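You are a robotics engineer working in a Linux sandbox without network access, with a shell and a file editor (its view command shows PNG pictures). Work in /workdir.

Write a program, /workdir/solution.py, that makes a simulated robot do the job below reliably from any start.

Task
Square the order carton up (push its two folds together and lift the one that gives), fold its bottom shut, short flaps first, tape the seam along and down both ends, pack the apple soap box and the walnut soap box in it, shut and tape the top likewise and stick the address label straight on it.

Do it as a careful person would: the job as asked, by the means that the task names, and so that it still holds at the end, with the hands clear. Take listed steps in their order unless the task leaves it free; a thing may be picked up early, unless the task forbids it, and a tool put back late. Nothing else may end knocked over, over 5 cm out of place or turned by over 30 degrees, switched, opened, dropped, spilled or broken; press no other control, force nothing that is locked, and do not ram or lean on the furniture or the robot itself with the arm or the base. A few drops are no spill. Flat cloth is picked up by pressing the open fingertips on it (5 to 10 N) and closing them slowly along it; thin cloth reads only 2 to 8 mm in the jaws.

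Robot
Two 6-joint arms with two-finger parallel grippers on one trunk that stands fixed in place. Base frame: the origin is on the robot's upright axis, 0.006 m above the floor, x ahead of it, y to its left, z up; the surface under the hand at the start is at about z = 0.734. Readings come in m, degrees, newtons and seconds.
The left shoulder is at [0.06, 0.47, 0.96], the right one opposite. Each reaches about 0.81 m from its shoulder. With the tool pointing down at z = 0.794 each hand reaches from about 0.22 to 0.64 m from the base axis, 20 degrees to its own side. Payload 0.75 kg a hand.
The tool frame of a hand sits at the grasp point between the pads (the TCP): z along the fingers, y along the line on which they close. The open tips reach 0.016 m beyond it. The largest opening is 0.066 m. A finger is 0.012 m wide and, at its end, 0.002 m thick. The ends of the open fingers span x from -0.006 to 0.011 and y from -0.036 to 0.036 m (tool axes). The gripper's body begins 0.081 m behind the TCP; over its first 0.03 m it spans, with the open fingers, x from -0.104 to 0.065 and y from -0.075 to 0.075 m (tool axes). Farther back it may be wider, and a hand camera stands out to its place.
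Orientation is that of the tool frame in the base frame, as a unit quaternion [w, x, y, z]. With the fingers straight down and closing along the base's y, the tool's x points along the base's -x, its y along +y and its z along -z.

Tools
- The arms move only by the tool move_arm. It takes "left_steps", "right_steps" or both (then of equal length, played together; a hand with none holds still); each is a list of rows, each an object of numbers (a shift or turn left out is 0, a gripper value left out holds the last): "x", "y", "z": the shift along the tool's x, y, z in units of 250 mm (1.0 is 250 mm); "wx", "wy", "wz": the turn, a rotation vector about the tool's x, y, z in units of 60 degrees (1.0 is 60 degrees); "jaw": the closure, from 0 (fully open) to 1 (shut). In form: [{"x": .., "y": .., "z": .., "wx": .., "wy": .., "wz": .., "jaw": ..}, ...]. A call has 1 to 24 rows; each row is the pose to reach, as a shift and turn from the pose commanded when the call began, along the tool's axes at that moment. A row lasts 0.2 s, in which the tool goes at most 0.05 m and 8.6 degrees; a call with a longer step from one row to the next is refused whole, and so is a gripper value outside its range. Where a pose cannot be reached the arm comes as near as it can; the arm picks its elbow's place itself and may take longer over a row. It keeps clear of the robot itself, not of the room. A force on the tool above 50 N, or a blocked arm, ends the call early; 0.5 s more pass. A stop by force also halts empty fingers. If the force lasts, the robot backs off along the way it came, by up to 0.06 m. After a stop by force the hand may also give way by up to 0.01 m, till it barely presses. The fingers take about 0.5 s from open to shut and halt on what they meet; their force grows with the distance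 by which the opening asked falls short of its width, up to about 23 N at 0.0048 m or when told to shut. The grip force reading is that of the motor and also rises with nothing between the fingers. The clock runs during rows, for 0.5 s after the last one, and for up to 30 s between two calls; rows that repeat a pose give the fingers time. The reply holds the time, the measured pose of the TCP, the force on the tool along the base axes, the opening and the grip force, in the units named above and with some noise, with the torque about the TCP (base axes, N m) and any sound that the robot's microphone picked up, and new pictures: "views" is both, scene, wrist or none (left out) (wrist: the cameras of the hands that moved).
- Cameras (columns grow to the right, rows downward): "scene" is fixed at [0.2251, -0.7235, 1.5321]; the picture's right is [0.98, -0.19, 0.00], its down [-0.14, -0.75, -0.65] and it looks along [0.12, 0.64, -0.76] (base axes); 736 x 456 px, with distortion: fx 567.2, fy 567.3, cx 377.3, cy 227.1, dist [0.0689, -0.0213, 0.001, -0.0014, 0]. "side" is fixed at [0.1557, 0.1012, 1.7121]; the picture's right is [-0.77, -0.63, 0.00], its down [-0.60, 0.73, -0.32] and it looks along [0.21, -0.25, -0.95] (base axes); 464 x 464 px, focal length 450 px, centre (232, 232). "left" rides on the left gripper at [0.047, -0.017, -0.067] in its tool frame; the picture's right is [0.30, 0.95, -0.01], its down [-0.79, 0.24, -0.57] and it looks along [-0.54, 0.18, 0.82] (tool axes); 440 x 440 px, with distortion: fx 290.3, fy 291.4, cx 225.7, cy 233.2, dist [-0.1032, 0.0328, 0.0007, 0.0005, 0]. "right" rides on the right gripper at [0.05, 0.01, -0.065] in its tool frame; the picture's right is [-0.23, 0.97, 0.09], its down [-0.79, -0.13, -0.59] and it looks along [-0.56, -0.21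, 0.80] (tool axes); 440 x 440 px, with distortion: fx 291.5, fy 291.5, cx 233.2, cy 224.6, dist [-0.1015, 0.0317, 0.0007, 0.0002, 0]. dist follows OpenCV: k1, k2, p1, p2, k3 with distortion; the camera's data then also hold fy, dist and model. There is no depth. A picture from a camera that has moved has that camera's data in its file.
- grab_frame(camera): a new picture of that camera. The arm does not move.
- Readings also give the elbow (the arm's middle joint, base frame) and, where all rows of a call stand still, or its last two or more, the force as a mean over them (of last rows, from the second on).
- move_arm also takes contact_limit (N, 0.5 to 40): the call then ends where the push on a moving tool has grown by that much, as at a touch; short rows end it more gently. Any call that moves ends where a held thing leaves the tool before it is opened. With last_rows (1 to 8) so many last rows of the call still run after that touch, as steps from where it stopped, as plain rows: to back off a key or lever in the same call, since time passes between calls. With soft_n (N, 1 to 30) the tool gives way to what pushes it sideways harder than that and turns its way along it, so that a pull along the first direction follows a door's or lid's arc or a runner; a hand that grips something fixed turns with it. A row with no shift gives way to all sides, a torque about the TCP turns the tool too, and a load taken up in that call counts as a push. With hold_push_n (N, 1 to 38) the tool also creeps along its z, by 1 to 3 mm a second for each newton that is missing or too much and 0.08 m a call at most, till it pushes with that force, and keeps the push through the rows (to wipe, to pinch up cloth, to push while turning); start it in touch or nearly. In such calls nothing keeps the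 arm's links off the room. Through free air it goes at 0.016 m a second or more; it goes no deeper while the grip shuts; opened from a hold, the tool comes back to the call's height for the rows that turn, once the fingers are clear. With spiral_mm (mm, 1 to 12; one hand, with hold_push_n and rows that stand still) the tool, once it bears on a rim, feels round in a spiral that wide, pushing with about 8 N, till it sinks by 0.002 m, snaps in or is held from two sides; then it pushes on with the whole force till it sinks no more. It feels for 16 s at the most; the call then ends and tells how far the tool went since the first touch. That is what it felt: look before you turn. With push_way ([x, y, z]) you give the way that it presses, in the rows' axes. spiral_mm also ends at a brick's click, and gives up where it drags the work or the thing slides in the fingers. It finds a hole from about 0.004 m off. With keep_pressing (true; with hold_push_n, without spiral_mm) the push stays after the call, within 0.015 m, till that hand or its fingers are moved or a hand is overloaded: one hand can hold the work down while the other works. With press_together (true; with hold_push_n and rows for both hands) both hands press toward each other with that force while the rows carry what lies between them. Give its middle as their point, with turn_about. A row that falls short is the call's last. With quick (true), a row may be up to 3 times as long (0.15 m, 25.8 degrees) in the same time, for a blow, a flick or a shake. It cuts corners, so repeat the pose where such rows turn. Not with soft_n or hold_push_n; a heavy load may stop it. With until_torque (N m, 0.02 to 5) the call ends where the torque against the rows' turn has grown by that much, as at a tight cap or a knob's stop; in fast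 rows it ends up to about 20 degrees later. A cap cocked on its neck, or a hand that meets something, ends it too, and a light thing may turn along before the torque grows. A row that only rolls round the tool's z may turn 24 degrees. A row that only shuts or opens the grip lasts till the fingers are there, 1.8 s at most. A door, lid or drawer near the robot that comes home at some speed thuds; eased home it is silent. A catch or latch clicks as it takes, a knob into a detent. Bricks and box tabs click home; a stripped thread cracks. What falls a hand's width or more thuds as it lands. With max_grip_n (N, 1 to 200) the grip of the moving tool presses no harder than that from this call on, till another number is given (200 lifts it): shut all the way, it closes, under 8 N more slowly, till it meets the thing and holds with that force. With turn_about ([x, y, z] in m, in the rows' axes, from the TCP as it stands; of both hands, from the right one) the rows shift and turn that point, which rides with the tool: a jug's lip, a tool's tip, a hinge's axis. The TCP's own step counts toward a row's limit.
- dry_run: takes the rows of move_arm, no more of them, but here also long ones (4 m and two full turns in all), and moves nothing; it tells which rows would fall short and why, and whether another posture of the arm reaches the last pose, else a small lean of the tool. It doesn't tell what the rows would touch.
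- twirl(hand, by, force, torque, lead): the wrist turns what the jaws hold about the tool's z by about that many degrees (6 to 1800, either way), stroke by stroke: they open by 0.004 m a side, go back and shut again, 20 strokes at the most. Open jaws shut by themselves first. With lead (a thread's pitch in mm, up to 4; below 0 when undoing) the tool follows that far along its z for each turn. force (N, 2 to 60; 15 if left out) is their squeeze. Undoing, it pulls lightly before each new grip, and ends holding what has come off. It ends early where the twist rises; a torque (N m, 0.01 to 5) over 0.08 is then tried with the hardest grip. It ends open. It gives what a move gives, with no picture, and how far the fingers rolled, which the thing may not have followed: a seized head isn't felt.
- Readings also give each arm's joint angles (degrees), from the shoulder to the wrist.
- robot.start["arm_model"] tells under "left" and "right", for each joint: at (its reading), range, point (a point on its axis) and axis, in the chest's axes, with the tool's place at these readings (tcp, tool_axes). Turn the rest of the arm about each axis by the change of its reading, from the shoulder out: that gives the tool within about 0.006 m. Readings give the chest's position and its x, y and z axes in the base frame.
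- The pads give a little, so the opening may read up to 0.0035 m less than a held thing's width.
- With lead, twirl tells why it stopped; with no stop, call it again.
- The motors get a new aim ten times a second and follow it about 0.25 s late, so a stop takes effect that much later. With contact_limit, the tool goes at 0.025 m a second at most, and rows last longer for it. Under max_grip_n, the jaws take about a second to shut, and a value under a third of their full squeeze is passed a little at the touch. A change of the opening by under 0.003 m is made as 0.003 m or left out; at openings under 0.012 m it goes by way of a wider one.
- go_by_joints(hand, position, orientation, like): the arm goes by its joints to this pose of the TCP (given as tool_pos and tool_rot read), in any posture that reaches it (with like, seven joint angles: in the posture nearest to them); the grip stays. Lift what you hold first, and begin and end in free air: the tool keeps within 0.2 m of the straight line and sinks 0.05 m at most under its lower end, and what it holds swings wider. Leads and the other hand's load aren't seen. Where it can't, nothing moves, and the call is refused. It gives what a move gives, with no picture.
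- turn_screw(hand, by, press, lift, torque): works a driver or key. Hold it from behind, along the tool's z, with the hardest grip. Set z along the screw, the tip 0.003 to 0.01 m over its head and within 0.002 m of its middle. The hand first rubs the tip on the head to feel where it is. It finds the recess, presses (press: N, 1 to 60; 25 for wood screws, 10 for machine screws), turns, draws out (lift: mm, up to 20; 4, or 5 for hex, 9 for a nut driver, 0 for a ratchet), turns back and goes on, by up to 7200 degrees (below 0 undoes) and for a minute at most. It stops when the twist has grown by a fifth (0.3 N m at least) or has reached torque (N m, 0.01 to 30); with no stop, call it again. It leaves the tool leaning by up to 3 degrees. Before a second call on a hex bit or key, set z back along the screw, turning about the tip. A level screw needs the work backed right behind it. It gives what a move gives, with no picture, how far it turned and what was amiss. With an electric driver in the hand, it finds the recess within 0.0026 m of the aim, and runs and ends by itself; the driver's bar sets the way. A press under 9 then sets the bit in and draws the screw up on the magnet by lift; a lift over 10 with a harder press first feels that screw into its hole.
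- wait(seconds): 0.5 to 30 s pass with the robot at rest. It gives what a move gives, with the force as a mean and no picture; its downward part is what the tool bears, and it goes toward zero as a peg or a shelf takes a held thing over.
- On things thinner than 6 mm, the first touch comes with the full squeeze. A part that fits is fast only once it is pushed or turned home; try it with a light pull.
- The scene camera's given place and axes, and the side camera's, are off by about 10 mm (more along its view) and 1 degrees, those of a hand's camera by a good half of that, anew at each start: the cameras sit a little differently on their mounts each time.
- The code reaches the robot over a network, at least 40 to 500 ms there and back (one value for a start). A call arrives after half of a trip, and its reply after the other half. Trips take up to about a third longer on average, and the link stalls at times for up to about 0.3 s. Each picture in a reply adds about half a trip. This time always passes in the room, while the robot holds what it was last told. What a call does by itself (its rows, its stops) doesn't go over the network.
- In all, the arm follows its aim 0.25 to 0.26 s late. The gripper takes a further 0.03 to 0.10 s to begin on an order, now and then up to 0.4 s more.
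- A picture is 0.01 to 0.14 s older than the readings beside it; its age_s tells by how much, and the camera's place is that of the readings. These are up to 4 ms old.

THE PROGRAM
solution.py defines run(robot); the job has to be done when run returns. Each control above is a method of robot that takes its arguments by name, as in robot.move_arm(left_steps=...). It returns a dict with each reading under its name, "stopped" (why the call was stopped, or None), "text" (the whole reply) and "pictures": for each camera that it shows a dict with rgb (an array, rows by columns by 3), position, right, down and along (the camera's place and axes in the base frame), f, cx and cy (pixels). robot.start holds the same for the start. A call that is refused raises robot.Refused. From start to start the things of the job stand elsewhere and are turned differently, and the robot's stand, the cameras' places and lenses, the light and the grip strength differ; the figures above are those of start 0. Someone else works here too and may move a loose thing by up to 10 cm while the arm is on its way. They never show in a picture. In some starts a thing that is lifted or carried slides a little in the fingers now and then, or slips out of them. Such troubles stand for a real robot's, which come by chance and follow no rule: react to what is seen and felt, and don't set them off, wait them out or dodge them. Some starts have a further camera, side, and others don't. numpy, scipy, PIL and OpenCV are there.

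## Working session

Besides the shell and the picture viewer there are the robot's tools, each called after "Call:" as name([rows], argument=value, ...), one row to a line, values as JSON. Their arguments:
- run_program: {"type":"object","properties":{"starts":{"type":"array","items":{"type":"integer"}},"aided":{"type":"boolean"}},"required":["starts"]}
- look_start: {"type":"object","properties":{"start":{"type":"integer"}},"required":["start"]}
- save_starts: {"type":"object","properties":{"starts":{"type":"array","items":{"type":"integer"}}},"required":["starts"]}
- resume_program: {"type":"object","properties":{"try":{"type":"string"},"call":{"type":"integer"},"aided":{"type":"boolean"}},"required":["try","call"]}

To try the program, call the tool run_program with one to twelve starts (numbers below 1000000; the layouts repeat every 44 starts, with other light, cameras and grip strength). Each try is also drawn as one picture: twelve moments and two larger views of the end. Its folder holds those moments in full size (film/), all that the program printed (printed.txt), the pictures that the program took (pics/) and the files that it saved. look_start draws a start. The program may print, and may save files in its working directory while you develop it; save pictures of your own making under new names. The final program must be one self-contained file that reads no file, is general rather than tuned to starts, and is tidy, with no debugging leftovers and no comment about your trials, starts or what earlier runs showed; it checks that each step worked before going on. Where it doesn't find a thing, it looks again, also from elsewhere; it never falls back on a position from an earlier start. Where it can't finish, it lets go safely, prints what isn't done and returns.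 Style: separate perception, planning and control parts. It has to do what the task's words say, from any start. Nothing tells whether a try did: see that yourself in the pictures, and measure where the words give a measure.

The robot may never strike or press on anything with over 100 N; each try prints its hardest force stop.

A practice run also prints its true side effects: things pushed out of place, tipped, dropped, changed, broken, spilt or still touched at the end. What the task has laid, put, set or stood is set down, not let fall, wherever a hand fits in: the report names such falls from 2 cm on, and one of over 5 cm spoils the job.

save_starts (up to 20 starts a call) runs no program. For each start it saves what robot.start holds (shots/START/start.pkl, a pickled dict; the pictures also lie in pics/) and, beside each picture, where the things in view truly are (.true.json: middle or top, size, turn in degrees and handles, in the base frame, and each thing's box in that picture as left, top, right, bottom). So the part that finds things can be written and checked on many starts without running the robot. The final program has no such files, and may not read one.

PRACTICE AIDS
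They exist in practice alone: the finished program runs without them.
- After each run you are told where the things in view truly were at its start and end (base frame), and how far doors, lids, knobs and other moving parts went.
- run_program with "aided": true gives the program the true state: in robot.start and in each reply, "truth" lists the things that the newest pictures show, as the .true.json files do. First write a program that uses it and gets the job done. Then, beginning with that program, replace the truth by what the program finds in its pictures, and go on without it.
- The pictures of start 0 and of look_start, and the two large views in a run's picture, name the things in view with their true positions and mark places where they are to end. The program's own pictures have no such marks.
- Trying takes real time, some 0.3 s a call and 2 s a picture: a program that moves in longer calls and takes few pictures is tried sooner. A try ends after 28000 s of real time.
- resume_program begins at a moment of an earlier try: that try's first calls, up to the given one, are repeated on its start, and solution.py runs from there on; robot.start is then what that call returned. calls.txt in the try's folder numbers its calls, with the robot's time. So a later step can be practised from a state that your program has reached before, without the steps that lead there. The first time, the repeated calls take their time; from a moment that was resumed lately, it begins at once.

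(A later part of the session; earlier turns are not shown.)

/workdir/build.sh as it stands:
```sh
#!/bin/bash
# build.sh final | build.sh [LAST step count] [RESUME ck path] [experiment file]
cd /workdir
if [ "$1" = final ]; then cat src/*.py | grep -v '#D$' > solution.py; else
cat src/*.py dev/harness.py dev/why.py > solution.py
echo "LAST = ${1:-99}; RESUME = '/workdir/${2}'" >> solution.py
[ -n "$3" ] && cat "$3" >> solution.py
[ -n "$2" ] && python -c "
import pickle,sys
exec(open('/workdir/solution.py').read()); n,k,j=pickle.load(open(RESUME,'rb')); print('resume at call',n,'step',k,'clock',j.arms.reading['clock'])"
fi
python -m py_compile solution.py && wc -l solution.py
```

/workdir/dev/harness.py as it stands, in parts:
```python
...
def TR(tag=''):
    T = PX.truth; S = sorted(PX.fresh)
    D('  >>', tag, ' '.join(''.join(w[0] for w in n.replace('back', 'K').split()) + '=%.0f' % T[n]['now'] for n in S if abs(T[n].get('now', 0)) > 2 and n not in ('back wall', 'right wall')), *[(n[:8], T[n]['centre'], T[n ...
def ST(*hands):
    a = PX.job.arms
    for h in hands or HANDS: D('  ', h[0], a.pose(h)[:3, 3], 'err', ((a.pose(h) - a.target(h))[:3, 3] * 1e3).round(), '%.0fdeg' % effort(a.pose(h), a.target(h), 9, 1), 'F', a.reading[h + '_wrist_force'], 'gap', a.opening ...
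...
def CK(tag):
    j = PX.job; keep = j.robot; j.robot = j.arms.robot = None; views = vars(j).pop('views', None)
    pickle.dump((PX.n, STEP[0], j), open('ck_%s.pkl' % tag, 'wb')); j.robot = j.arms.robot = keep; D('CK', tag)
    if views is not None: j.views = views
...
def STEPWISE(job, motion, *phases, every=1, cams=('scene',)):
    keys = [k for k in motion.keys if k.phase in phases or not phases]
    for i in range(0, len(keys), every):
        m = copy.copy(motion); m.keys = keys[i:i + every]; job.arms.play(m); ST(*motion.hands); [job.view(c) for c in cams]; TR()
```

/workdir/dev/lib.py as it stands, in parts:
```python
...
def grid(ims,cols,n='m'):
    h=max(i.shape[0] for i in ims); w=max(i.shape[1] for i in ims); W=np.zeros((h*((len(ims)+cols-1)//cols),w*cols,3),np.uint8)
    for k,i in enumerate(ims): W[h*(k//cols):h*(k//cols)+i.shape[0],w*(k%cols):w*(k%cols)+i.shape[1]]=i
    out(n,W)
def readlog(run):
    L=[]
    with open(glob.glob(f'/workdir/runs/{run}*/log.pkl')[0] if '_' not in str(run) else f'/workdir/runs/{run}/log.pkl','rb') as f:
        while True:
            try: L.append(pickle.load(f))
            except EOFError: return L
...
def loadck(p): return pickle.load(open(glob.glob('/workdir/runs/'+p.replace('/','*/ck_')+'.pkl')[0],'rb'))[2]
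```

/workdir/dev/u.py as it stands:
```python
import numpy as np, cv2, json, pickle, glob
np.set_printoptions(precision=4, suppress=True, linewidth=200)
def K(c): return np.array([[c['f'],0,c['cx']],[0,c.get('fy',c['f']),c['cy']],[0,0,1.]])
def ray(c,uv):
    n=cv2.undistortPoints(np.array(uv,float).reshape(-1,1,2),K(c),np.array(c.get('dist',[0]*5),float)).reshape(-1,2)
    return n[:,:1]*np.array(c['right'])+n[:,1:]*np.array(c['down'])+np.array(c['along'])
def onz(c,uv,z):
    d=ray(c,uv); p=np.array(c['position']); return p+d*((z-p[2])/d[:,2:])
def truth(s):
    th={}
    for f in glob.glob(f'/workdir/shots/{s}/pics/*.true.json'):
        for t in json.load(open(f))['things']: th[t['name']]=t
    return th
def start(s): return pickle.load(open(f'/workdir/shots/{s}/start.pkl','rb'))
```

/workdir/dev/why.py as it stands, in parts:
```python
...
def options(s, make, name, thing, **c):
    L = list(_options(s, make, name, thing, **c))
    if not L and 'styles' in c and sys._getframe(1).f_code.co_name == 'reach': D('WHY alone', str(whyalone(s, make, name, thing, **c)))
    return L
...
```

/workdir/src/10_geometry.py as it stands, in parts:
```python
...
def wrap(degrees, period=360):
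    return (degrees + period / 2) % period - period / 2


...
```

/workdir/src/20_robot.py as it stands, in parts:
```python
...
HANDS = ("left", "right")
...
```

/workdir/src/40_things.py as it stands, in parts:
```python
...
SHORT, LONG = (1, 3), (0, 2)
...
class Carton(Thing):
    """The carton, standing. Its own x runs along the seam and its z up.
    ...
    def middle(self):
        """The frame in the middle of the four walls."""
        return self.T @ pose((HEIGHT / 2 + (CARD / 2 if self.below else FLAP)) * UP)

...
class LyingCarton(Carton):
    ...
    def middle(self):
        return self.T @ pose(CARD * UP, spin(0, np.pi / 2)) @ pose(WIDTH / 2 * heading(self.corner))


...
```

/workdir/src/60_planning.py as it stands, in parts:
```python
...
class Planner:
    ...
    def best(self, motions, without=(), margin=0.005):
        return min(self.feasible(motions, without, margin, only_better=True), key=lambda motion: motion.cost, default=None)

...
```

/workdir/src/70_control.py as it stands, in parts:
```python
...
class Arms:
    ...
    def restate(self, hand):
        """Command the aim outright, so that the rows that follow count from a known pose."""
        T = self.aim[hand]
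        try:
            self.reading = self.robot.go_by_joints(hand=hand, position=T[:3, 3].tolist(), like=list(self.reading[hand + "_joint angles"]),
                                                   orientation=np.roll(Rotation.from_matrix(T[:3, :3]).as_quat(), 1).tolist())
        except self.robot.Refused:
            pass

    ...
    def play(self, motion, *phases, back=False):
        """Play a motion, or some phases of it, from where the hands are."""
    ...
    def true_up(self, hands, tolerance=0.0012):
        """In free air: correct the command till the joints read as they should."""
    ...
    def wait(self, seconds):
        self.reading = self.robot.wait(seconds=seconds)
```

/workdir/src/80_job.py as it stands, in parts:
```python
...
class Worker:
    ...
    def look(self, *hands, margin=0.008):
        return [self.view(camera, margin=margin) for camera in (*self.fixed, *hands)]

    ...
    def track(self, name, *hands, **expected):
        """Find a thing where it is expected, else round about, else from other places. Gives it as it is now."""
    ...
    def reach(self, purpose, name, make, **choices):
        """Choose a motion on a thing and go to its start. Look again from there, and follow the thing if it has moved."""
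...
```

```bash
cd /workdir; cat /tmp/pre.py; cat dev/p.sh dev/e.sh dev/d.sh
```

```text
j=loadck('051/3'); P=j.planner
for n in list(j.things):
    if n!='carton': del j.things[n]
j.arms.boxes=lambda h:Boxes()
XY=((.36,-.02),(.36,-.08),(.42,-.08),(.36,-.14),(.42,-.14))
def table(f,azs=(105,120,135,150,165),w=16):
  for az in azs: print(' ',az,*[('%-'+str(w)+'s')%'/'.join(f(Carton(x,y,az,.738).changed(below=b)) for b in (0,90)) for x,y in XY])
def cost(ms):
    m=P.best(ms,['carton']); return '%.1f'%m.cost if m else '-'
SHUT=dict(flap0=90,flap1=90,flap2=90,flap3=90)
#!/bin/bash
cd /workdir/dev && python -c "from lib import *; exec(sys.stdin.read())"
#!/bin/bash
cd /workdir/dev && python -c "from sub import *; import sys; exec(sys.stdin.read())"
#!/bin/bash
# d.sh [from step] [start glob] [width]: compact debug log of the newest run
R=${R:-$(ls /workdir/runs | tail -1 | cut -c1-3)}
for f in /workdir/runs/${R}_start${2:-*}/dbg.txt; do echo "## $f" | cut -d/ -f4; awk -v k=${1:-0} '/===== /{s=$4} (s==""||s>=k){print}' $f | grep -E "^[0-9]+ [0-9]+s |Error|Trouble:" | sed -E "s/'//g; s/np.float64//g; s/(\.[0-9]{3})[0-9]+/\1/g; s/, table: [0-9.]+//; s/flap([0-3]): /f\1:/g; s/: /:/g; s/, / /g; s/  +/ /g; s/([ :([-])0\./\1./g" | cut -c1-${3:-230}; done
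```

```bash
cd /workdir && cat dev/why.py && dev/e.sh <<'EOF'
sub(66,'''A hand's style is its roll, and its tilt about its two fingertips at the start and at the end. goal is where the
    middle of the carton is to be, and by how much it is to be turned about the vertical.
''','''A hand's style is its roll, and its tilt about its two fingertips at the start and at the end.
''')
sub(66,"place, yaw = goal\n","place, yaw = goal.middle[:3, 3], wrap(goal.yaw - carton.yaw, 180)\n")
EOF
dev/p.sh <<'EOF'
import time
j=loadck('051/3'); P=j.planner; c=j.things['carton']
print({n:(round(t.x,3),round(t.y,3),round(t.yaw)) for n,t in j.things.items()}, c.corner, c.table)
for x,y in ((c.x,c.y),(.36,-.05),(.40,-.08)):
  for az in (94,110,125,135):
    t=time.time()
    g=Carton(x,y,az,c.table)
    m=P.best(P.options(turning_over,'carton',c,styles=TURNING_STYLES,walls=[SHORT],turn=[90],goal=[g],height=[.17]),['carton'])
    print(round(x,2),round(y,2),az,m and (round(m.cost,2),m.choice['styles']),round(time.time()-t,1))
EOF
```

```text
from collections import Counter
PARTS = 'motor rail d405 bracket cam'.split()
def why1(P, m, without=(), margin=0.005):
    if not np.isfinite(P.postures(m)):
        for k, h in enumerate(m.hands):
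            qs = [P.arms.models[h].backward(m.series('T')[:, k], f) for f in (0, 1)]; q = max(qs, key=lambda q: (headroom(q) > 3).sum()); r = headroom(q); i = r.argmin()
            if r[i] <= 3: return h[0] + (' reach' if not np.isfinite(q[i]).all() or q[i, 2] < .48 else ' j%d' % np.minimum(q[i] - LIMITS[:, 0], LIMITS[:, 1] - q[i]).argmin()) + ' p%d' % m.keys[i].phase
        return 'jump'
    obs = {n: t.solids() for n, t in P.things.items() if n not in without}; obs.update(stand=STAND, room=ROOM_WALLS); g = m.series('gap'); W = []
    for k, h in enumerate(m.hands):
        ld = m.load.get(h, P.arms.load[h]); l0 = Boxes() if len(m.keys[0].work.half) else ld; whole, body = (P.arms.models[h].boxes(m.q[k], g[:, k], t, ld if t else l0) for t in (1, 0)); W.append(whole)
        for n, o, b, mg in [(n, o, whole, margin) for n, o in obs.items()] + [('table', Boxes.spanning((0, 1, -1.2, 1, 0.5, P.things["carton"].table)), body, margin), ('work', m.work(), body, 0)] + [(o, P.arms.boxes(o), body, margin) for o in HANDS if o not in (*m.hands, *without)]:
            c = b.clearance(o)
            if c.min() < mg:
                j = np.argmin([b[i:i + 1].clearance(o).min() for i in range(len(b.half))]); nf = 8 if b is whole else 4
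                return '%s %s-%s p%d' % (h[0], (PARTS + ['finger'] * nf + ['load'] * len((ld if b is whole else l0).half) + ['upper'] * 2 + ['fore'] * 3 + ['wrist'])[j], n, m.keys[c.argmin()].phase)
    if len(W) == 2 and W[0].clearance(W[1]).min() - .005 < margin: return 'arms p%d' % m.keys[W[0].clearance(W[1]).argmin()].phase
    for n, o in obs.items():
        c = m.work().clearance(o, .03)
        if c.min() < min(.008, c[0] - .002): return 'work-%s p%d' % (n, m.keys[c.argmin()].phase)
    return 'ok'
def why(P, motions, without=(), margin=0.005): return Counter(why1(P, m, without, margin) for m in motions).most_common(7)
_choose = Planner.choose
def choose(s, purpose, motions, without=(), margin=0.005):
    motions = list(motions)
    try: return _choose(s, purpose, motions, without, margin)
    except Trouble: D('WHY', purpose, str(why(s, motions[::len(motions) // 150 + 1], without, margin))); raise
Planner.choose = choose
_options = Planner.options
def whyalone(P, make, name, thing, styles, **c): return [why(P, alternatives(make, thing, styles=[{h: s} for s in styles], **{k: v[:2] for k, v in c.items()}), (name, *HANDS))[:4] for h in HANDS]
def options(s, make, name, thing, **c):
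    L = list(_options(s, make, name, thing, **c))
    if not L and 'styles' in c and sys._getframe(1).f_code.co_name == 'reach': D('WHY alone', str(whyalone(s, make, name, thing, **c)))
    return L
Planner.options = options
{'carton': (np.float64(0.363), np.float64(-0.098), -86), 'leaflet': (np.float64(0.831), np.float64(-0.132), -80), 'feeder': (np.float64(0.556), np.float64(0.146), -75), 'gun': (np.float64(0.502), np.float64(-0.492), 12), 'apple': (np.float64(0.366), np.float64(0.35), 23), 'walnut': (np.float64(0.54), np.float64(0.316), -61)} 88.24450598514068 0.7380578965694794
0.36 -0.1 94 (np.float64(1.55), {'left': (-1, 35, 15), 'right': (1, 15, -10)}) 0.4
0.36 -0.1 110 (np.float64(1.53), {'left': (1, 15, 15), 'right': (1, 15, -10)}) 0.4
0.36 -0.1 125 (np.float64(2.16), {'left': (1, 15, 35), 'right': (1, 15, -10)}) 0.3
0.36 -0.1 135 None 0.1
0.36 -0.05 94 (np.float64(1.46), {'left': (1, 15, -10), 'right': (1, 15, -10)}) 0.4
0.36 -0.05 110 (np.float64(1.53), {'left': (1, 15, 15), 'right': (1, 15, -10)}) 0.4
0.36 -0.05 125 (np.float64(2.27), {'left': (1, 15, 35), 'right': (1, 15, -10)}) 0.3
0.36 -0.05 135 None 0.1
0.4 -0.08 94 (np.float64(1.6), {'left': (1, 15, -10), 'right': (1, 15, -10)}) 0.4
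0.4 -0.08 110 (np.float64(1.63), {'left': (-1, 35, 15), 'right': (1, 15, -10)}) 0.4
0.4 -0.08 125 (np.float64(2.07), {'left': (1, 15, 35), 'right': (1, 15, -30)}) 0.4
0.4 -0.08 135 (np.float64(2.47), {'left': (1, 15, 35), 'right': (1, 15, -30)}) 0.3
```

```bash
cd /workdir && cat > /tmp/x.py <<'EOF'
def experiment(job):
    A=job.arms; c=job.things['carton']; g=Carton(.37,-.06,120,c.table)
    m=job.reach('stand','carton',turning_over,styles=TURNING_STYLES,walls=[SHORT],turn=[90],goal=[g],height=[.17])
    A.play(m,0); ST(); job.look(); TR()
    A.play(m,1); ST(); job.look(); TR()
    STEPWISE(job,m,2,every=4)
    A.play(m,3)
    job.things['carton']=g; job.track('carton',*HANDS); TR(); CK('stood')
    m=job.reach('short','carton',folding,styles=FOLDING_STYLES[SHORT],flaps=[SHORT])
    A.play(m,0); A.true_up(HANDS)
    STEPWISE(job,m,1,every=3)
    A.wait(4); A.play(m,2)
    job.track('carton',*HANDS,flap1=90,flap3=90); TR(); CK('short')
    m=job.reach('long','carton',folding,styles=FOLDING_STYLES[LONG],flaps=[LONG])
    A.play(m,0); A.true_up(HANDS)
    STEPWISE(job,m,1,every=3)
    A.wait(4); A.play(m,2)
    job.track('carton',*HANDS,flap0=55,flap2=55); TR(); CK('long')
EOF
./build.sh 0 runs/051_start3/ck_3.pkl /tmp/x.py
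```

```text
resume at call 145 step 3 clock 228.1
1931 solution.py
```

Call:
resume_program(try="051_start3", call=145, aided=true)

```text
start 3: the program ran to its end; ended at 304 s after 43 calls; force stops 0; side effects: none; picture: runs/052_start3/film.png
truly, at the start (base frame, m): order carton middle [0.403, -0.085, 0.739], turned -82.0 degrees; apple soap box middle [0.366, 0.352, 0.752], turned -157.0 degrees; order carton inside top [0.359, -0.091, 0.816], turned -82.0 degrees; walnut soap box middle [0.364, 0.217, 0.752], turned 119.0 degrees; address label middle [0.533, 0.14, 0.813], turned -75.0 degrees; order carton left bottom flap middle [0.314, -0.062, 0.746], turned to 0.0 degrees (shut 90.0, open 0.0); order carton left wall middle [0.398, -0.05, 0.746], turned to 2.0 degrees (shut 90.0, open 0.0); order carton front bottom flap middle [0.316, -0.098, 0.739], turned to 0.0 degrees (shut 90.0, open 0.0); order carton left top flap middle [0.482, -0.038, 0.746], turned to 0.0 degrees (shut 90.0, open 0.0); order carton front top flap middle [0.491, -0.072, 0.739], turned to 0.0 degrees (shut 90.0, open 0.0); order carton back bottom flap middle [0.337, -0.246, 0.748], turned to 0.0 degrees (shut 90.0, open 0.0); order carton back wall middle [0.425, -0.233, 0.748], turned to 178.0 degrees (shut 90.0, open 0.0); label feeder middle [0.558, 0.146, 0.775], turned -75.0 degrees; order carton right bottom flap middle [0.346, -0.28, 0.742], turned to -0.0 degrees (shut 90.0, open 0.0); order carton right wall middle [0.43, -0.268, 0.742], turned to 2.0 degrees (shut 90.0, open 0.0); order carton back top flap middle [0.513, -0.22, 0.748], turned to 0.0 degrees (shut 90.0, open 0.0)
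truly, at the end (base frame, m): order carton middle [0.476, -0.228, 0.851], turned 104.0 degrees; apple soap box middle [0.366, 0.352, 0.752], turned -157.0 degrees; order carton inside top [0.414, -0.164, 0.841], turned 104.0 degrees; walnut soap box middle [0.54, 0.317, 0.752], turned 119.0 degrees; address label middle [0.533, 0.14, 0.813], turned -75.0 degrees; order carton right bottom flap middle [0.371, -0.16, 0.961], turned to 0.3 degrees (shut 90.0, open 0.0); order carton right wall middle [0.454, -0.14, 0.961], turned to 82.8 degrees (shut 90.0, open 0.0); order carton back bottom flap middle [0.352, -0.099, 0.85], turned to -0.9 degrees (shut 90.0, open 0.0); order carton front bottom flap middle [0.389, -0.249, 0.851], turned to 0.1 degrees (shut 90.0, open 0.0); order carton right top flap middle [0.536, -0.119, 0.961], turned to -0.3 degrees (shut 90.0, open 0.0); order carton back wall middle [0.439, -0.079, 0.85], turned to 97.2 degrees (shut 90.0, open 0.0); order carton left bottom flap middle [0.378, -0.187, 0.74], turned to 1.2 degrees (shut 90.0, open 0.0); order carton back top flap middle [0.525, -0.056, 0.85], turned to -1.3 degrees (shut 90.0, open 0.0); order carton front top flap middle [0.562, -0.206, 0.85], turned to 1.3 degrees (shut 90.0, open 0.0)
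truly, parts that move: order carton left bottom flap turns from 90 (shut) to 0 (open) degrees: 0 at the start, 0 to 6.3 on the way, 1.2 at the end; order carton left wall turns from 90 (shut) to 0 (open) degrees: 2 at the start, 2 to 135 on the way, 82.8 at the end; order carton front bottom flap turns from 90 (shut) to 0 (open) degrees: 0 at the start, 0 to 0.2 on the way, 0.1 at the end; order carton left top flap turns from 90 (shut) to 0 (open) degrees: 0 at the start, 0 to 5.9 on the way, 1.3 at the end; order carton front top flap turns from 90 (shut) to 0 (open) degrees: 0 at the start, 0 to 6.7 on the way, 1.3 at the end; order carton back bottom flap turns from 90 (shut) to 0 (open) degrees: 0 at the start, -3 to 0 on the way, -0.9 at the end; order carton back wall turns from 90 (shut) to 0 (open) degrees: 178 at the start, 45 to 178 on the way, 97.2 at the end; order carton right bottom flap turns from 90 (shut) to 0 (open) degrees: -0 at the start, -0 to 0.3 on the way, 0.3 at the end
FAILED in step 3 Trouble('the carton is not to be seen')
clock 304 calls 188 cpu 30
```

```bash
cd /workdir && dev/d.sh
```

```text
052_start3
145 229s stand {styles:{left:(1 15 35) right:(1 15 -10)} turn:90 height:.17} 1.87
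152 242s see carton {x:.362 y:-.099 yaw:-86.8 corner:89.2 f0:.5 f1:.2 f2:-1.7 f3:.7} agr [(.65 199) (.8 232) (.36 31) (.56 40)] res .60 err [-. 1. 1.] .2
154 247s l [.356 .03 .82 ] err [ 1. -. -2.] 1deg F [-3.9 13.7 4.2] gap .06
154 247s r [ .37 -.23 .821] err [ 2. -. .] 0deg F [-.9 -11.3 -3.4] gap .06
156 247s >> lw=89 (order ca [.364 -.099 .739] -87.0 0)
157 250s l [.354 .03 .849] err [-. . -2.] 0deg F [4.5 2.9 -7.1] gap .06
157 250s r [ .37 -.229 .85 ] err [ 1. . -1.] 0deg F [5.1 -5.7 -5.8] gap .06
159 250s >> lw=89 (order ca [.362 -.098 .769] -87.0 0)
160 254s l [.336 .034 .919] err [-4. -6. 7.] 1deg F [3.8 -3.0 -1.2] gap .06
160 254s r [ .383 -.205 .909] err [-9. 9. -.] 2deg F [-4.9 -2.0 2.4] gap .06
161 254s >> lw=94 (order ca [.353 -.113 .771] -79.0 17)
162 258s l [.328 .058 .914] err [15. 3. 6.] 3deg F [2.5 2.3 4.2] gap .06
162 258s r [ .423 -.163 .906] err [-10. 11. -2.] 2deg F [-4.2 -4.9 3.7] gap .06
163 258s >> Ktf=4 lbf=4 lw=112 (order ca [.354 -.113 .773] -67.0 18)
164 260s l [.331 .057 .881] err [17. 2. 19.] 4deg F [-9.1 16.3 23.9] gap .057
164 260s r [ .428 -.171 .868] err [-4. 3. 6.] 1deg F [-4.8 -11.1 13.9] gap .058
165 260s >> Kbf=-3 Ktf=-3 ftf=7 lbf=6 ltf=6 lw=135 rtf=-3 (order ca [.359 -.136 .768] -66.0 14)
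170 263s see carton {x:.355 y:-.082 yaw:113.1 corner:100.8 f0:-.9 f1:1.8 f2:2.0 f3:.1} agr [(.05 263) (.13 230) (.12 54) (.0 16)] res .72 err [-90. 42. 101.] .1
170 263s see carton {x:.407 y:-.024 yaw:114.2 corner:83.0 f0:1.3 f1:-1.9 f2:-2.6 f3:-2.3} agr [(.04 301) (.27 254) (.09 47) (.12 53)] res .65 err [-48. 119. 101.] 1.2
176 281s see carton {x:.513 y:-.09 yaw:95.7 corner:96.7 f0:-2.7 f1:-1.4 f2:-2.2 f3:3.5} agr [(.13 182) (.13 324) (.17 247)] res .82 err [-39. 121. 13.] -8.3
180 288s see carton {x:.505 y:-.105 yaw:95.9 corner:90.4 f0:1.1 f1:1.4 f2:.7 f3:1.1} agr [(.24 160) (.19 277) (.14 239)] res .79 err [-48. 115. 13.] -8.1
184 296s see carton {x:.508 y:-.106 yaw:95.6 corner:91.1 f0:1.2 f1:.5 f2:.6 f3:.2} agr [(.11 207) (.14 332) (.14 239)] res .83 err [-45. 113. 13.] -8.4
188 304s Traceback (most recent call last):
sol.Trouble:the carton is not to be seen
```

```bash
cd /workdir && cat dev/lib.py dev/v.py; ls runs/052_start3 runs/052_start3/pics | head -60
```

```text
import os; os.environ["OMP_NUM_THREADS"]=os.environ["OPENBLAS_NUM_THREADS"]="1"
import sys,glob; sys.path.insert(0,'/workdir/dev')
import pickle,json,time
from u import truth,start
for f in sorted(glob.glob('/workdir/src/*.py')): exec(compile(open(f).read(),f,'exec'))
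np.set_printoptions(precision=4, suppress=True, linewidth=220)
def out(n,im): cv2.imwrite('/workdir/pics/'+n+'.png',im[:,:,::-1])
def mkview(cam,pic,rd): return View(cam,pic,{h:np.radians(np.delete(rd[h+'_joint angles'],2)) for h in HANDS},{h:rd[h+'_finger_gap'] for h in HANDS})
def dots(v,*sets,sc=2):
    im=cv2.resize(v.rgb,None,fx=sc,fy=sc,interpolation=cv2.INTER_CUBIC); m=cv2.resize((~v.clear).astype(np.uint8),im.shape[1::-1],interpolation=cv2.INTER_NEAREST)>0; im[m,2]=im[m,2]//2+90
    for P,col in zip(sets,((0,255,0),(0,128,255),(255,255,0))):
        for u in v.project(P):
            if abs(u).max()<3000: cv2.circle(im,tuple((((u+.5)*sc-.5)*8).astype(int)),9,col,-1,cv2.LINE_AA,3)
    return im
def grid(ims,cols,n='m'):
    h=max(i.shape[0] for i in ims); w=max(i.shape[1] for i in ims); W=np.zeros((h*((len(ims)+cols-1)//cols),w*cols,3),np.uint8)
    for k,i in enumerate(ims): W[h*(k//cols):h*(k//cols)+i.shape[0],w*(k%cols):w*(k%cols)+i.shape[1]]=i
    out(n,W)
def readlog(run):
    L=[]
    with open(glob.glob(f'/workdir/runs/{run}*/log.pkl')[0] if '_' not in str(run) else f'/workdir/runs/{run}/log.pkl','rb') as f:
        while True:
            try: L.append(pickle.load(f))
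            except EOFError: return L
def logview(e,x=None):
    cal=Calibration(e['cams']); cal.adopt(e['cal'] if x is None else x); v=mkview(e['cam'],dict(e['pic'],rgb=cv2.imdecode(e['pic']['rgb'],1)),e['read']); v.n=e['n']
    v.truth={t['name'].replace('order carton ',''):t for t in e['truth'] or []}; v.cal=cal; v.things={}; v.force=e['force']
    for n,(c,d) in e['things'].items(): t=v.things[n]=object.__new__(globals()[c]); vars(t).update(d)
    return cal.prepare(v)
def logviews(run,a=0,b=9999): return [logview(e) for e in readlog(run) if 'cam' in e and a<=e['n']<=b]
def over(v,*things,size=400,pad=25):
    im=v.rgb.copy(); im[~v.clear,2]=im[~v.clear,2]//2+70; P=np.vstack([t.outline().points[v.sees(t.outline(),t.solids())] for t in things]); u=v.project(P)
    lo,hi=np.clip(u.min(0)-pad,0,v.size-60).astype(int),np.clip(u.max(0)+pad,60,v.size).astype(int); sc=size/(hi-lo).max()
    im=cv2.warpAffine(im,np.array([[sc,0,-sc*lo[0]],[0,sc,-sc*lo[1]]]),(size,size),flags=cv2.INTER_CUBIC)
    for p in (u-lo)*sc:
        if abs(p).max()<3000: cv2.circle(im,tuple((p*8).astype(int)),7,(0,255,0),-1,cv2.LINE_AA,3)
    return im
import types; sys.modules['sol']=sys.modules[__name__]
exec(open('/workdir/dev/why.py').read())
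def D(*a): print(*a)
def loadck(p): return pickle.load(open(glob.glob('/workdir/runs/'+p.replace('/','*/ck_')+'.pkl')[0],'rb'))[2]
import sys,glob,cv2,numpy as np,os
# v.py cols size pattern... : tiles of 500px debug strips (pattern[:i,j] picks tiles), newest run by default
cols,size=int(sys.argv[1]),int(sys.argv[2]); ims=[]; last=sorted(glob.glob('/workdir/runs/*'))[-1].split('/')[-1][:3]
for p in sys.argv[3:]:
    p,_,k=p.partition(':')
    for f in sorted(glob.glob('/workdir/runs/'+(p if '/' in p else last+'*/d'+p)+'*.jpg')):
        im=cv2.imread(f); T=[im[:,i:i+500] for i in range(0,im.shape[1],500)]; ims+=[T[int(i)] for i in k.split(',') if int(i)<len(T)] if k else T
W=np.zeros((size*((len(ims)+cols-1)//cols),size*cols,3),np.uint8)
for k,i in enumerate(ims): W[size*(k//cols):size*(k//cols+1),size*(k%cols):size*(k%cols+1)]=cv2.resize(i,(size,size),interpolation=cv2.INTER_AREA)
cv2.imwrite('/workdir/pics/m.png',W); print(len(ims),'tiles')
runs/052_start3:
calls.txt
d152_carton.jpg
d170_carton.jpg
d176_carton.jpg
d180_carton.jpg
d184_carton.jpg
dbg.txt
film
film.png
log.pkl
pics
printed.txt
solution.py

runs/052_start3/pics:
175_right.json
175_right.png
180_scene.json
180_scene.png
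181_side.json
181_side.png
182_left.json
182_left.png
183_right.json
183_right.png
186_scene.json
186_scene.png
187_side.json
187_side.png
189_scene.json
189_scene.png
190_side.json
190_side.png
192_scene.json
192_scene.png
194_scene.json
194_scene.png
196_scene.json
196_scene.png
198_scene.json
198_scene.png
199_side.json
199_side.png
200_left.json
200_left.png
201_right.json
201_right.png
206_right.json
206_right.png
207_scene.json
207_scene.png
208_side.json
208_side.png
210_right.json
210_right.png
211_scene.json
211_scene.png
212_side.json
212_side.png
```

```bash
cd /workdir && cat > dev/s.py <<'EOF'
# s.py RUN cams a b cols size [radius] [x y z]: crops of logged views round the carton -> pics/m.png
from lib import *
a=sys.argv; run=a[1] if a[1]!='-' else sorted(glob.glob('/workdir/runs/*'))[-1].split('/')[-1]; cols,size=int(a[5]),int(a[6]); rad=float(a[7]) if len(a)>7 else .25; ims=[]
for e in readlog(run):
    if e.get('cam') in a[2].split(',') and int(a[3])<=e['n']<=int(a[4]):
        im=cv2.imdecode(e['pic']['rgb'],1); p=e['pic']
        if e['cam'] in HANDS: im=cv2.resize(im,(size,size),interpolation=cv2.INTER_AREA)
        else:
            c=np.array(a[8:11],float) if len(a)>8 else np.array([e['things']['carton'][1]['x'],e['things']['carton'][1]['y'],.87])
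            d=c-p['position']; z=d@p['along']; u=np.array([d@p['right'],d@p['down']])/z*p['f']+[p['cx'],p['cy']]; r=rad/z*p['f']; sc=size/2/r
            im=cv2.warpAffine(im,np.array([[sc,0,-sc*(u[0]-r)],[0,sc,-sc*(u[1]-r)]]),(size,size),flags=cv2.INTER_CUBIC)
        cv2.putText(im,'%d'%e['n'],(3,15),0,.5,(255,255,255)); ims.append(im)
grid(ims,cols); print(len(ims))
EOF
cat > dev/s.sh <<'EOF'
#!/bin/bash
cd /workdir/dev && python s.py "$@"
EOF
chmod +x dev/s.sh; dev/s.sh - scene,side 155 168 5 320
```

```text
9
```

View /workdir/pics/m.png

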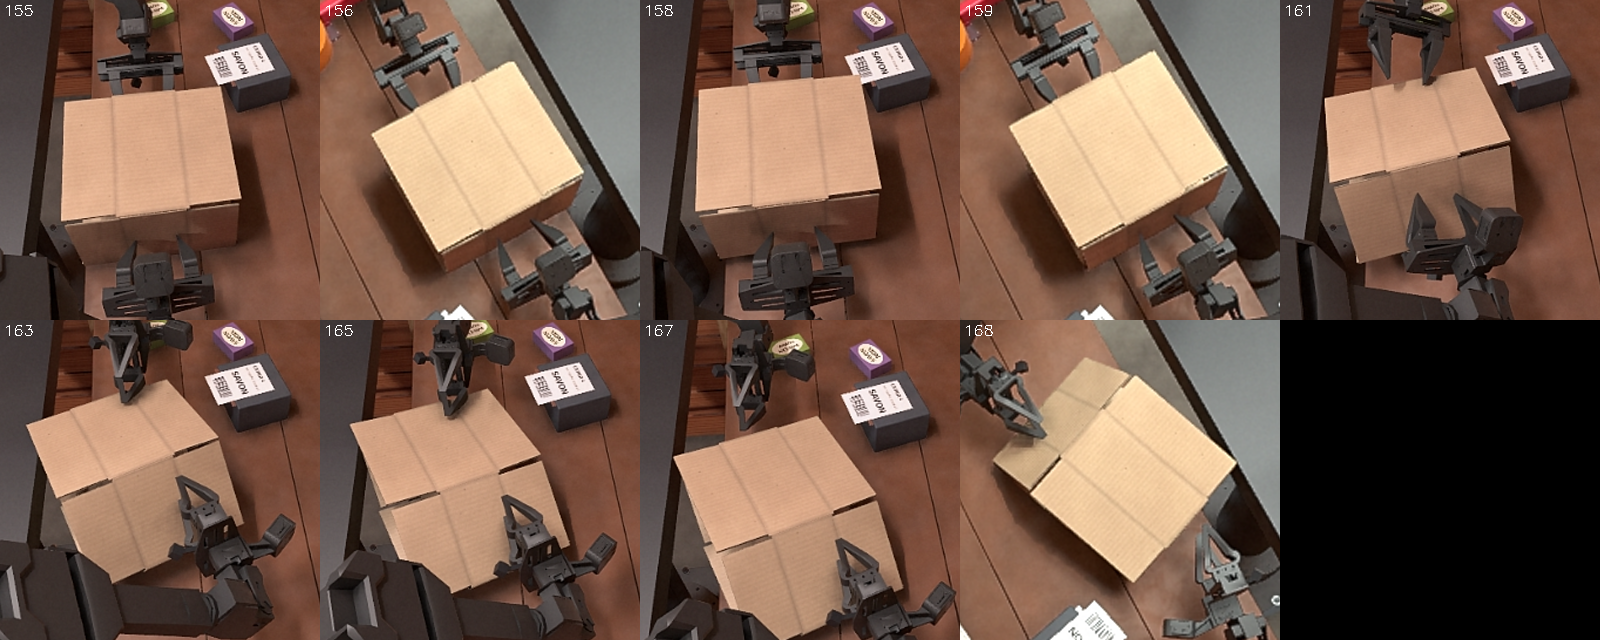

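```bash
cd /workdir && sed -n '144,160p' runs/052_start3/calls.txt | cut -c1-150; cat > /tmp/x.py <<'EOF'
def experiment(job):
    A=job.arms; c=job.things['carton']; g=Carton(.37,-.06,120,c.table)
    m=job.reach('stand','carton',turning_over,styles=TURNING_STYLES,walls=[SHORT],turn=[90],goal=[g],height=[.17])
    A.play(m,0); ST(); job.look(*HANDS); TR()
    A.play(m,1); ST(); job.look(*HANDS); TR(); CK('lifted')
    m.keys=[k for k in m.keys if k.phase==2][:5]
    STEPWISE(job,m,2,every=1,cams=('scene','left','right'))
EOF
./build.sh 0 runs/051_start3/ck_3.pkl /tmp/x.py
```

```text
144 228.5 s grab_frame
145 228.7 s grab_frame
146 234.9 s move_arm
147 235.7 s move_arm
148 241.6 s move_arm
149 241.7 s grab_frame
150 241.9 s grab_frame
151 242.0 s grab_frame
152 242.2 s grab_frame
153 243.9 s move_arm
154 247.1 s move_arm
155 247.3 s grab_frame
156 247.5 s grab_frame
157 249.8 s move_arm
158 249.8 s grab_frame
159 250.0 s grab_frame
160 254.1 s move_arm
resume at call 145 step 3 clock 228.1
1920 solution.py
```

Call:
resume_program(try="051_start3", call=145, aided=true)

```text
start 3: the program ran to its end; ended at 262 s after 41 calls; force stops 0; side effects: order box right is still touched; order box back is still touched; picture: runs/053_start3/film.png
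truly, at the start (base frame, m): order carton middle [0.403, -0.085, 0.739], turned -82.0 degrees; apple soap box middle [0.366, 0.352, 0.752], turned -157.0 degrees; order carton inside top [0.359, -0.091, 0.816], turned -82.0 degrees; walnut soap box middle [0.364, 0.217, 0.752], turned 119.0 degrees; address label middle [0.533, 0.14, 0.813], turned -75.0 degrees; order carton left bottom flap middle [0.314, -0.062, 0.746], turned to 0.0 degrees (shut 90.0, open 0.0); order carton left wall middle [0.398, -0.05, 0.746], turned to 2.0 degrees (shut 90.0, open 0.0); order carton front bottom flap middle [0.316, -0.098, 0.739], turned to 0.0 degrees (shut 90.0, open 0.0); order carton left top flap middle [0.482, -0.038, 0.746], turned to 0.0 degrees (shut 90.0, open 0.0); order carton front top flap middle [0.491, -0.072, 0.739], turned to 0.0 degrees (shut 90.0, open 0.0); order carton back bottom flap middle [0.337, -0.246, 0.748], turned to 0.0 degrees (shut 90.0, open 0.0); order carton back wall middle [0.425, -0.233, 0.748], turned to 178.0 degrees (shut 90.0, open 0.0); label feeder middle [0.558, 0.146, 0.775], turned -75.0 degrees; order carton right bottom flap middle [0.346, -0.28, 0.742], turned to -0.0 degrees (shut 90.0, open 0.0); order carton right wall middle [0.43, -0.268, 0.742], turned to 2.0 degrees (shut 90.0, open 0.0); order carton back top flap middle [0.513, -0.22, 0.748], turned to 0.0 degrees (shut 90.0, open 0.0)
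truly, at the end (base frame, m): apple soap box middle [0.366, 0.352, 0.752], turned -157.0 degrees; walnut soap box middle [0.54, 0.317, 0.752], turned 119.0 degrees; address label middle [0.533, 0.14, 0.813], turned -75.0 degrees; order carton right wall middle [0.378, -0.187, 0.866], turned to 90.7 degrees (shut 90.0, open 0.0); order carton right top flap middle [0.46, -0.163, 0.866], turned to -0.0 degrees (shut 90.0, open 0.0); order carton right bottom flap middle [0.297, -0.21, 0.866], turned to 0.0 degrees (shut 90.0, open 0.0); order carton back wall middle [0.343, -0.064, 0.914], turned to 89.3 degrees (shut 90.0, open 0.0); order carton left wall middle [0.318, 0.022, 0.813], turned to 90.7 degrees (shut 90.0, open 0.0); order carton back top flap middle [0.428, -0.039, 0.914], turned to -0.6 degrees (shut 90.0, open 0.0); order carton left top flap middle [0.4, 0.045, 0.813], turned to 1.0 degrees (shut 90.0, open 0.0); order carton back bottom flap middle [0.258, -0.088, 0.914], turned to 0.1 degrees (shut 90.0, open 0.0); order carton left bottom flap middle [0.237, -0.001, 0.813], turned to 0.0 degrees (shut 90.0, open 0.0); order carton front top flap middle [0.439, -0.076, 0.766], turned to 1.1 degrees (shut 90.0, open 0.0); order carton front bottom flap middle [0.268, -0.125, 0.765], turned to 0.1 degrees (shut 90.0, open 0.0); label feeder middle [0.558, 0.146, 0.775], turned -75.0 degrees; red tape gun middle [0.504, -0.495, 0.766], turned 11.0 degrees
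truly, parts that move: order carton left bottom flap turns from 90 (shut) to 0 (open) degrees: 0 at the start, 0 to 0 on the way, 0 at the end; order carton left wall turns from 90 (shut) to 0 (open) degrees: 2 at the start, 2 to 90.7 on the way, 90.7 at the end; order carton front bottom flap turns from 90 (shut) to 0 (open) degrees: 0 at the start, 0 to 0.2 on the way, 0.1 at the end; order carton left top flap turns from 90 (shut) to 0 (open) degrees: 0 at the start, 0 to 1 on the way, 1 at the end; order carton front top flap turns from 90 (shut) to 0 (open) degrees: 0 at the start, 0 to 1.1 on the way, 1.1 at the end; order carton back bottom flap turns from 90 (shut) to 0 (open) degrees: 0 at the start, 0 to 0.1 on the way, 0.1 at the end; order carton back wall turns from 90 (shut) to 0 (open) degrees: 178 at the start, 89.3 to 178 on the way, 89.3 at the end; order carton right bottom flap turns from 90 (shut) to 0 (open) degrees: -0 at the start, -0 to -0 on the way, 0 at the end
clock 262 calls 186 cpu 4
```

```bash
cd /workdir && dev/d.sh; dev/s.sh - left,right 155 200 6 260
```

```text
053_start3
145 229s stand {styles:{left:(1 15 35) right:(1 15 -10)} turn:90 height:.17} 1.87
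152 242s see carton {x:.361 y:-.099 yaw:-86.9 corner:89.2 f0:.5 f1:.1 f2:-1.6 f3:.7} agr [(.63 199) (.81 231) (.37 31) (.56 41)] res .59 err [-1. 1. 1.] .1
157 249s l [.354 .029 .822] err [-. -1. 1.] 0deg F [-4.4 10.1 3.3] gap .06
157 249s r [ .367 -.23 .819] err [-1. -. -2.] 1deg F [-1.6 -8.2 1.1] gap .06
161 249s >> lw=76 (order ca [.362 -.082 .741] -87.0 1)
162 252s l [.352 .029 .85 ] err [-2. -1. -1.] 0deg F [2.6 3.9 -6.7] gap .06
162 252s r [ .366 -.229 .848] err [-3. . -3.] 1deg F [3.6 -6.2 -6.1] gap .06
166 252s >> lw=74 (order ca [.36 -.08 .77] -87.0 1)
166 252s CK lifted
167 254s l [.353 .029 .879] err [-1. -1. -3.] 0deg F [3.2 4.1 -7.0] gap .06
167 254s r [ .366 -.23 .879] err [-3. -. -2.] 1deg F [6.2 -6.7 -5.8] gap .06
170 254s >> lw=74 (order ca [.36 -.08 .8] -87.0 1)
171 256s l [.353 .03 .91 ] err [-1. . -2.] 1deg F [2.8 3.0 -5.5] gap .06
171 256s r [ .367 -.229 .91 ] err [-2. 1. -2.] 0deg F [5.1 -4.9 -4.6] gap .06
174 256s >> lw=74 (order ca [.361 -.08 .831] -87.0 1)
175 256s ! thud
175 258s l [.339 .027 .918] err [-8. -8. 6.] 1deg F [3.8 -2.9 -2.2] gap .06
175 258s r [ .37 -.211 .91 ] err [-11. 11. -.] 2deg F [-5.9 -1.9 1.3] gap .06
178 258s >> lw=80 (order ca [.348 -.1 .772] -80.0 17)
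179 260s l [.337 .035 .923] err [-2. -6. 10.] 2deg F [3.9 -3.1 -.2] gap .06
179 260s r [ .383 -.206 .908] err [-10. 8. -2.] 2deg F [-4.2 -3.6 2.5] gap .06
182 260s >> lw=86
183 262s l [.338 .043 .925] err [ 4. -3. 12.] 2deg F [2.2 1.9 8.0] gap .06
183 262s r [ .396 -.199 .907] err [-7. 6. -2.] 1deg F [-5.4 -5.7 3.6] gap .06
186 262s >> lw=91
14
```

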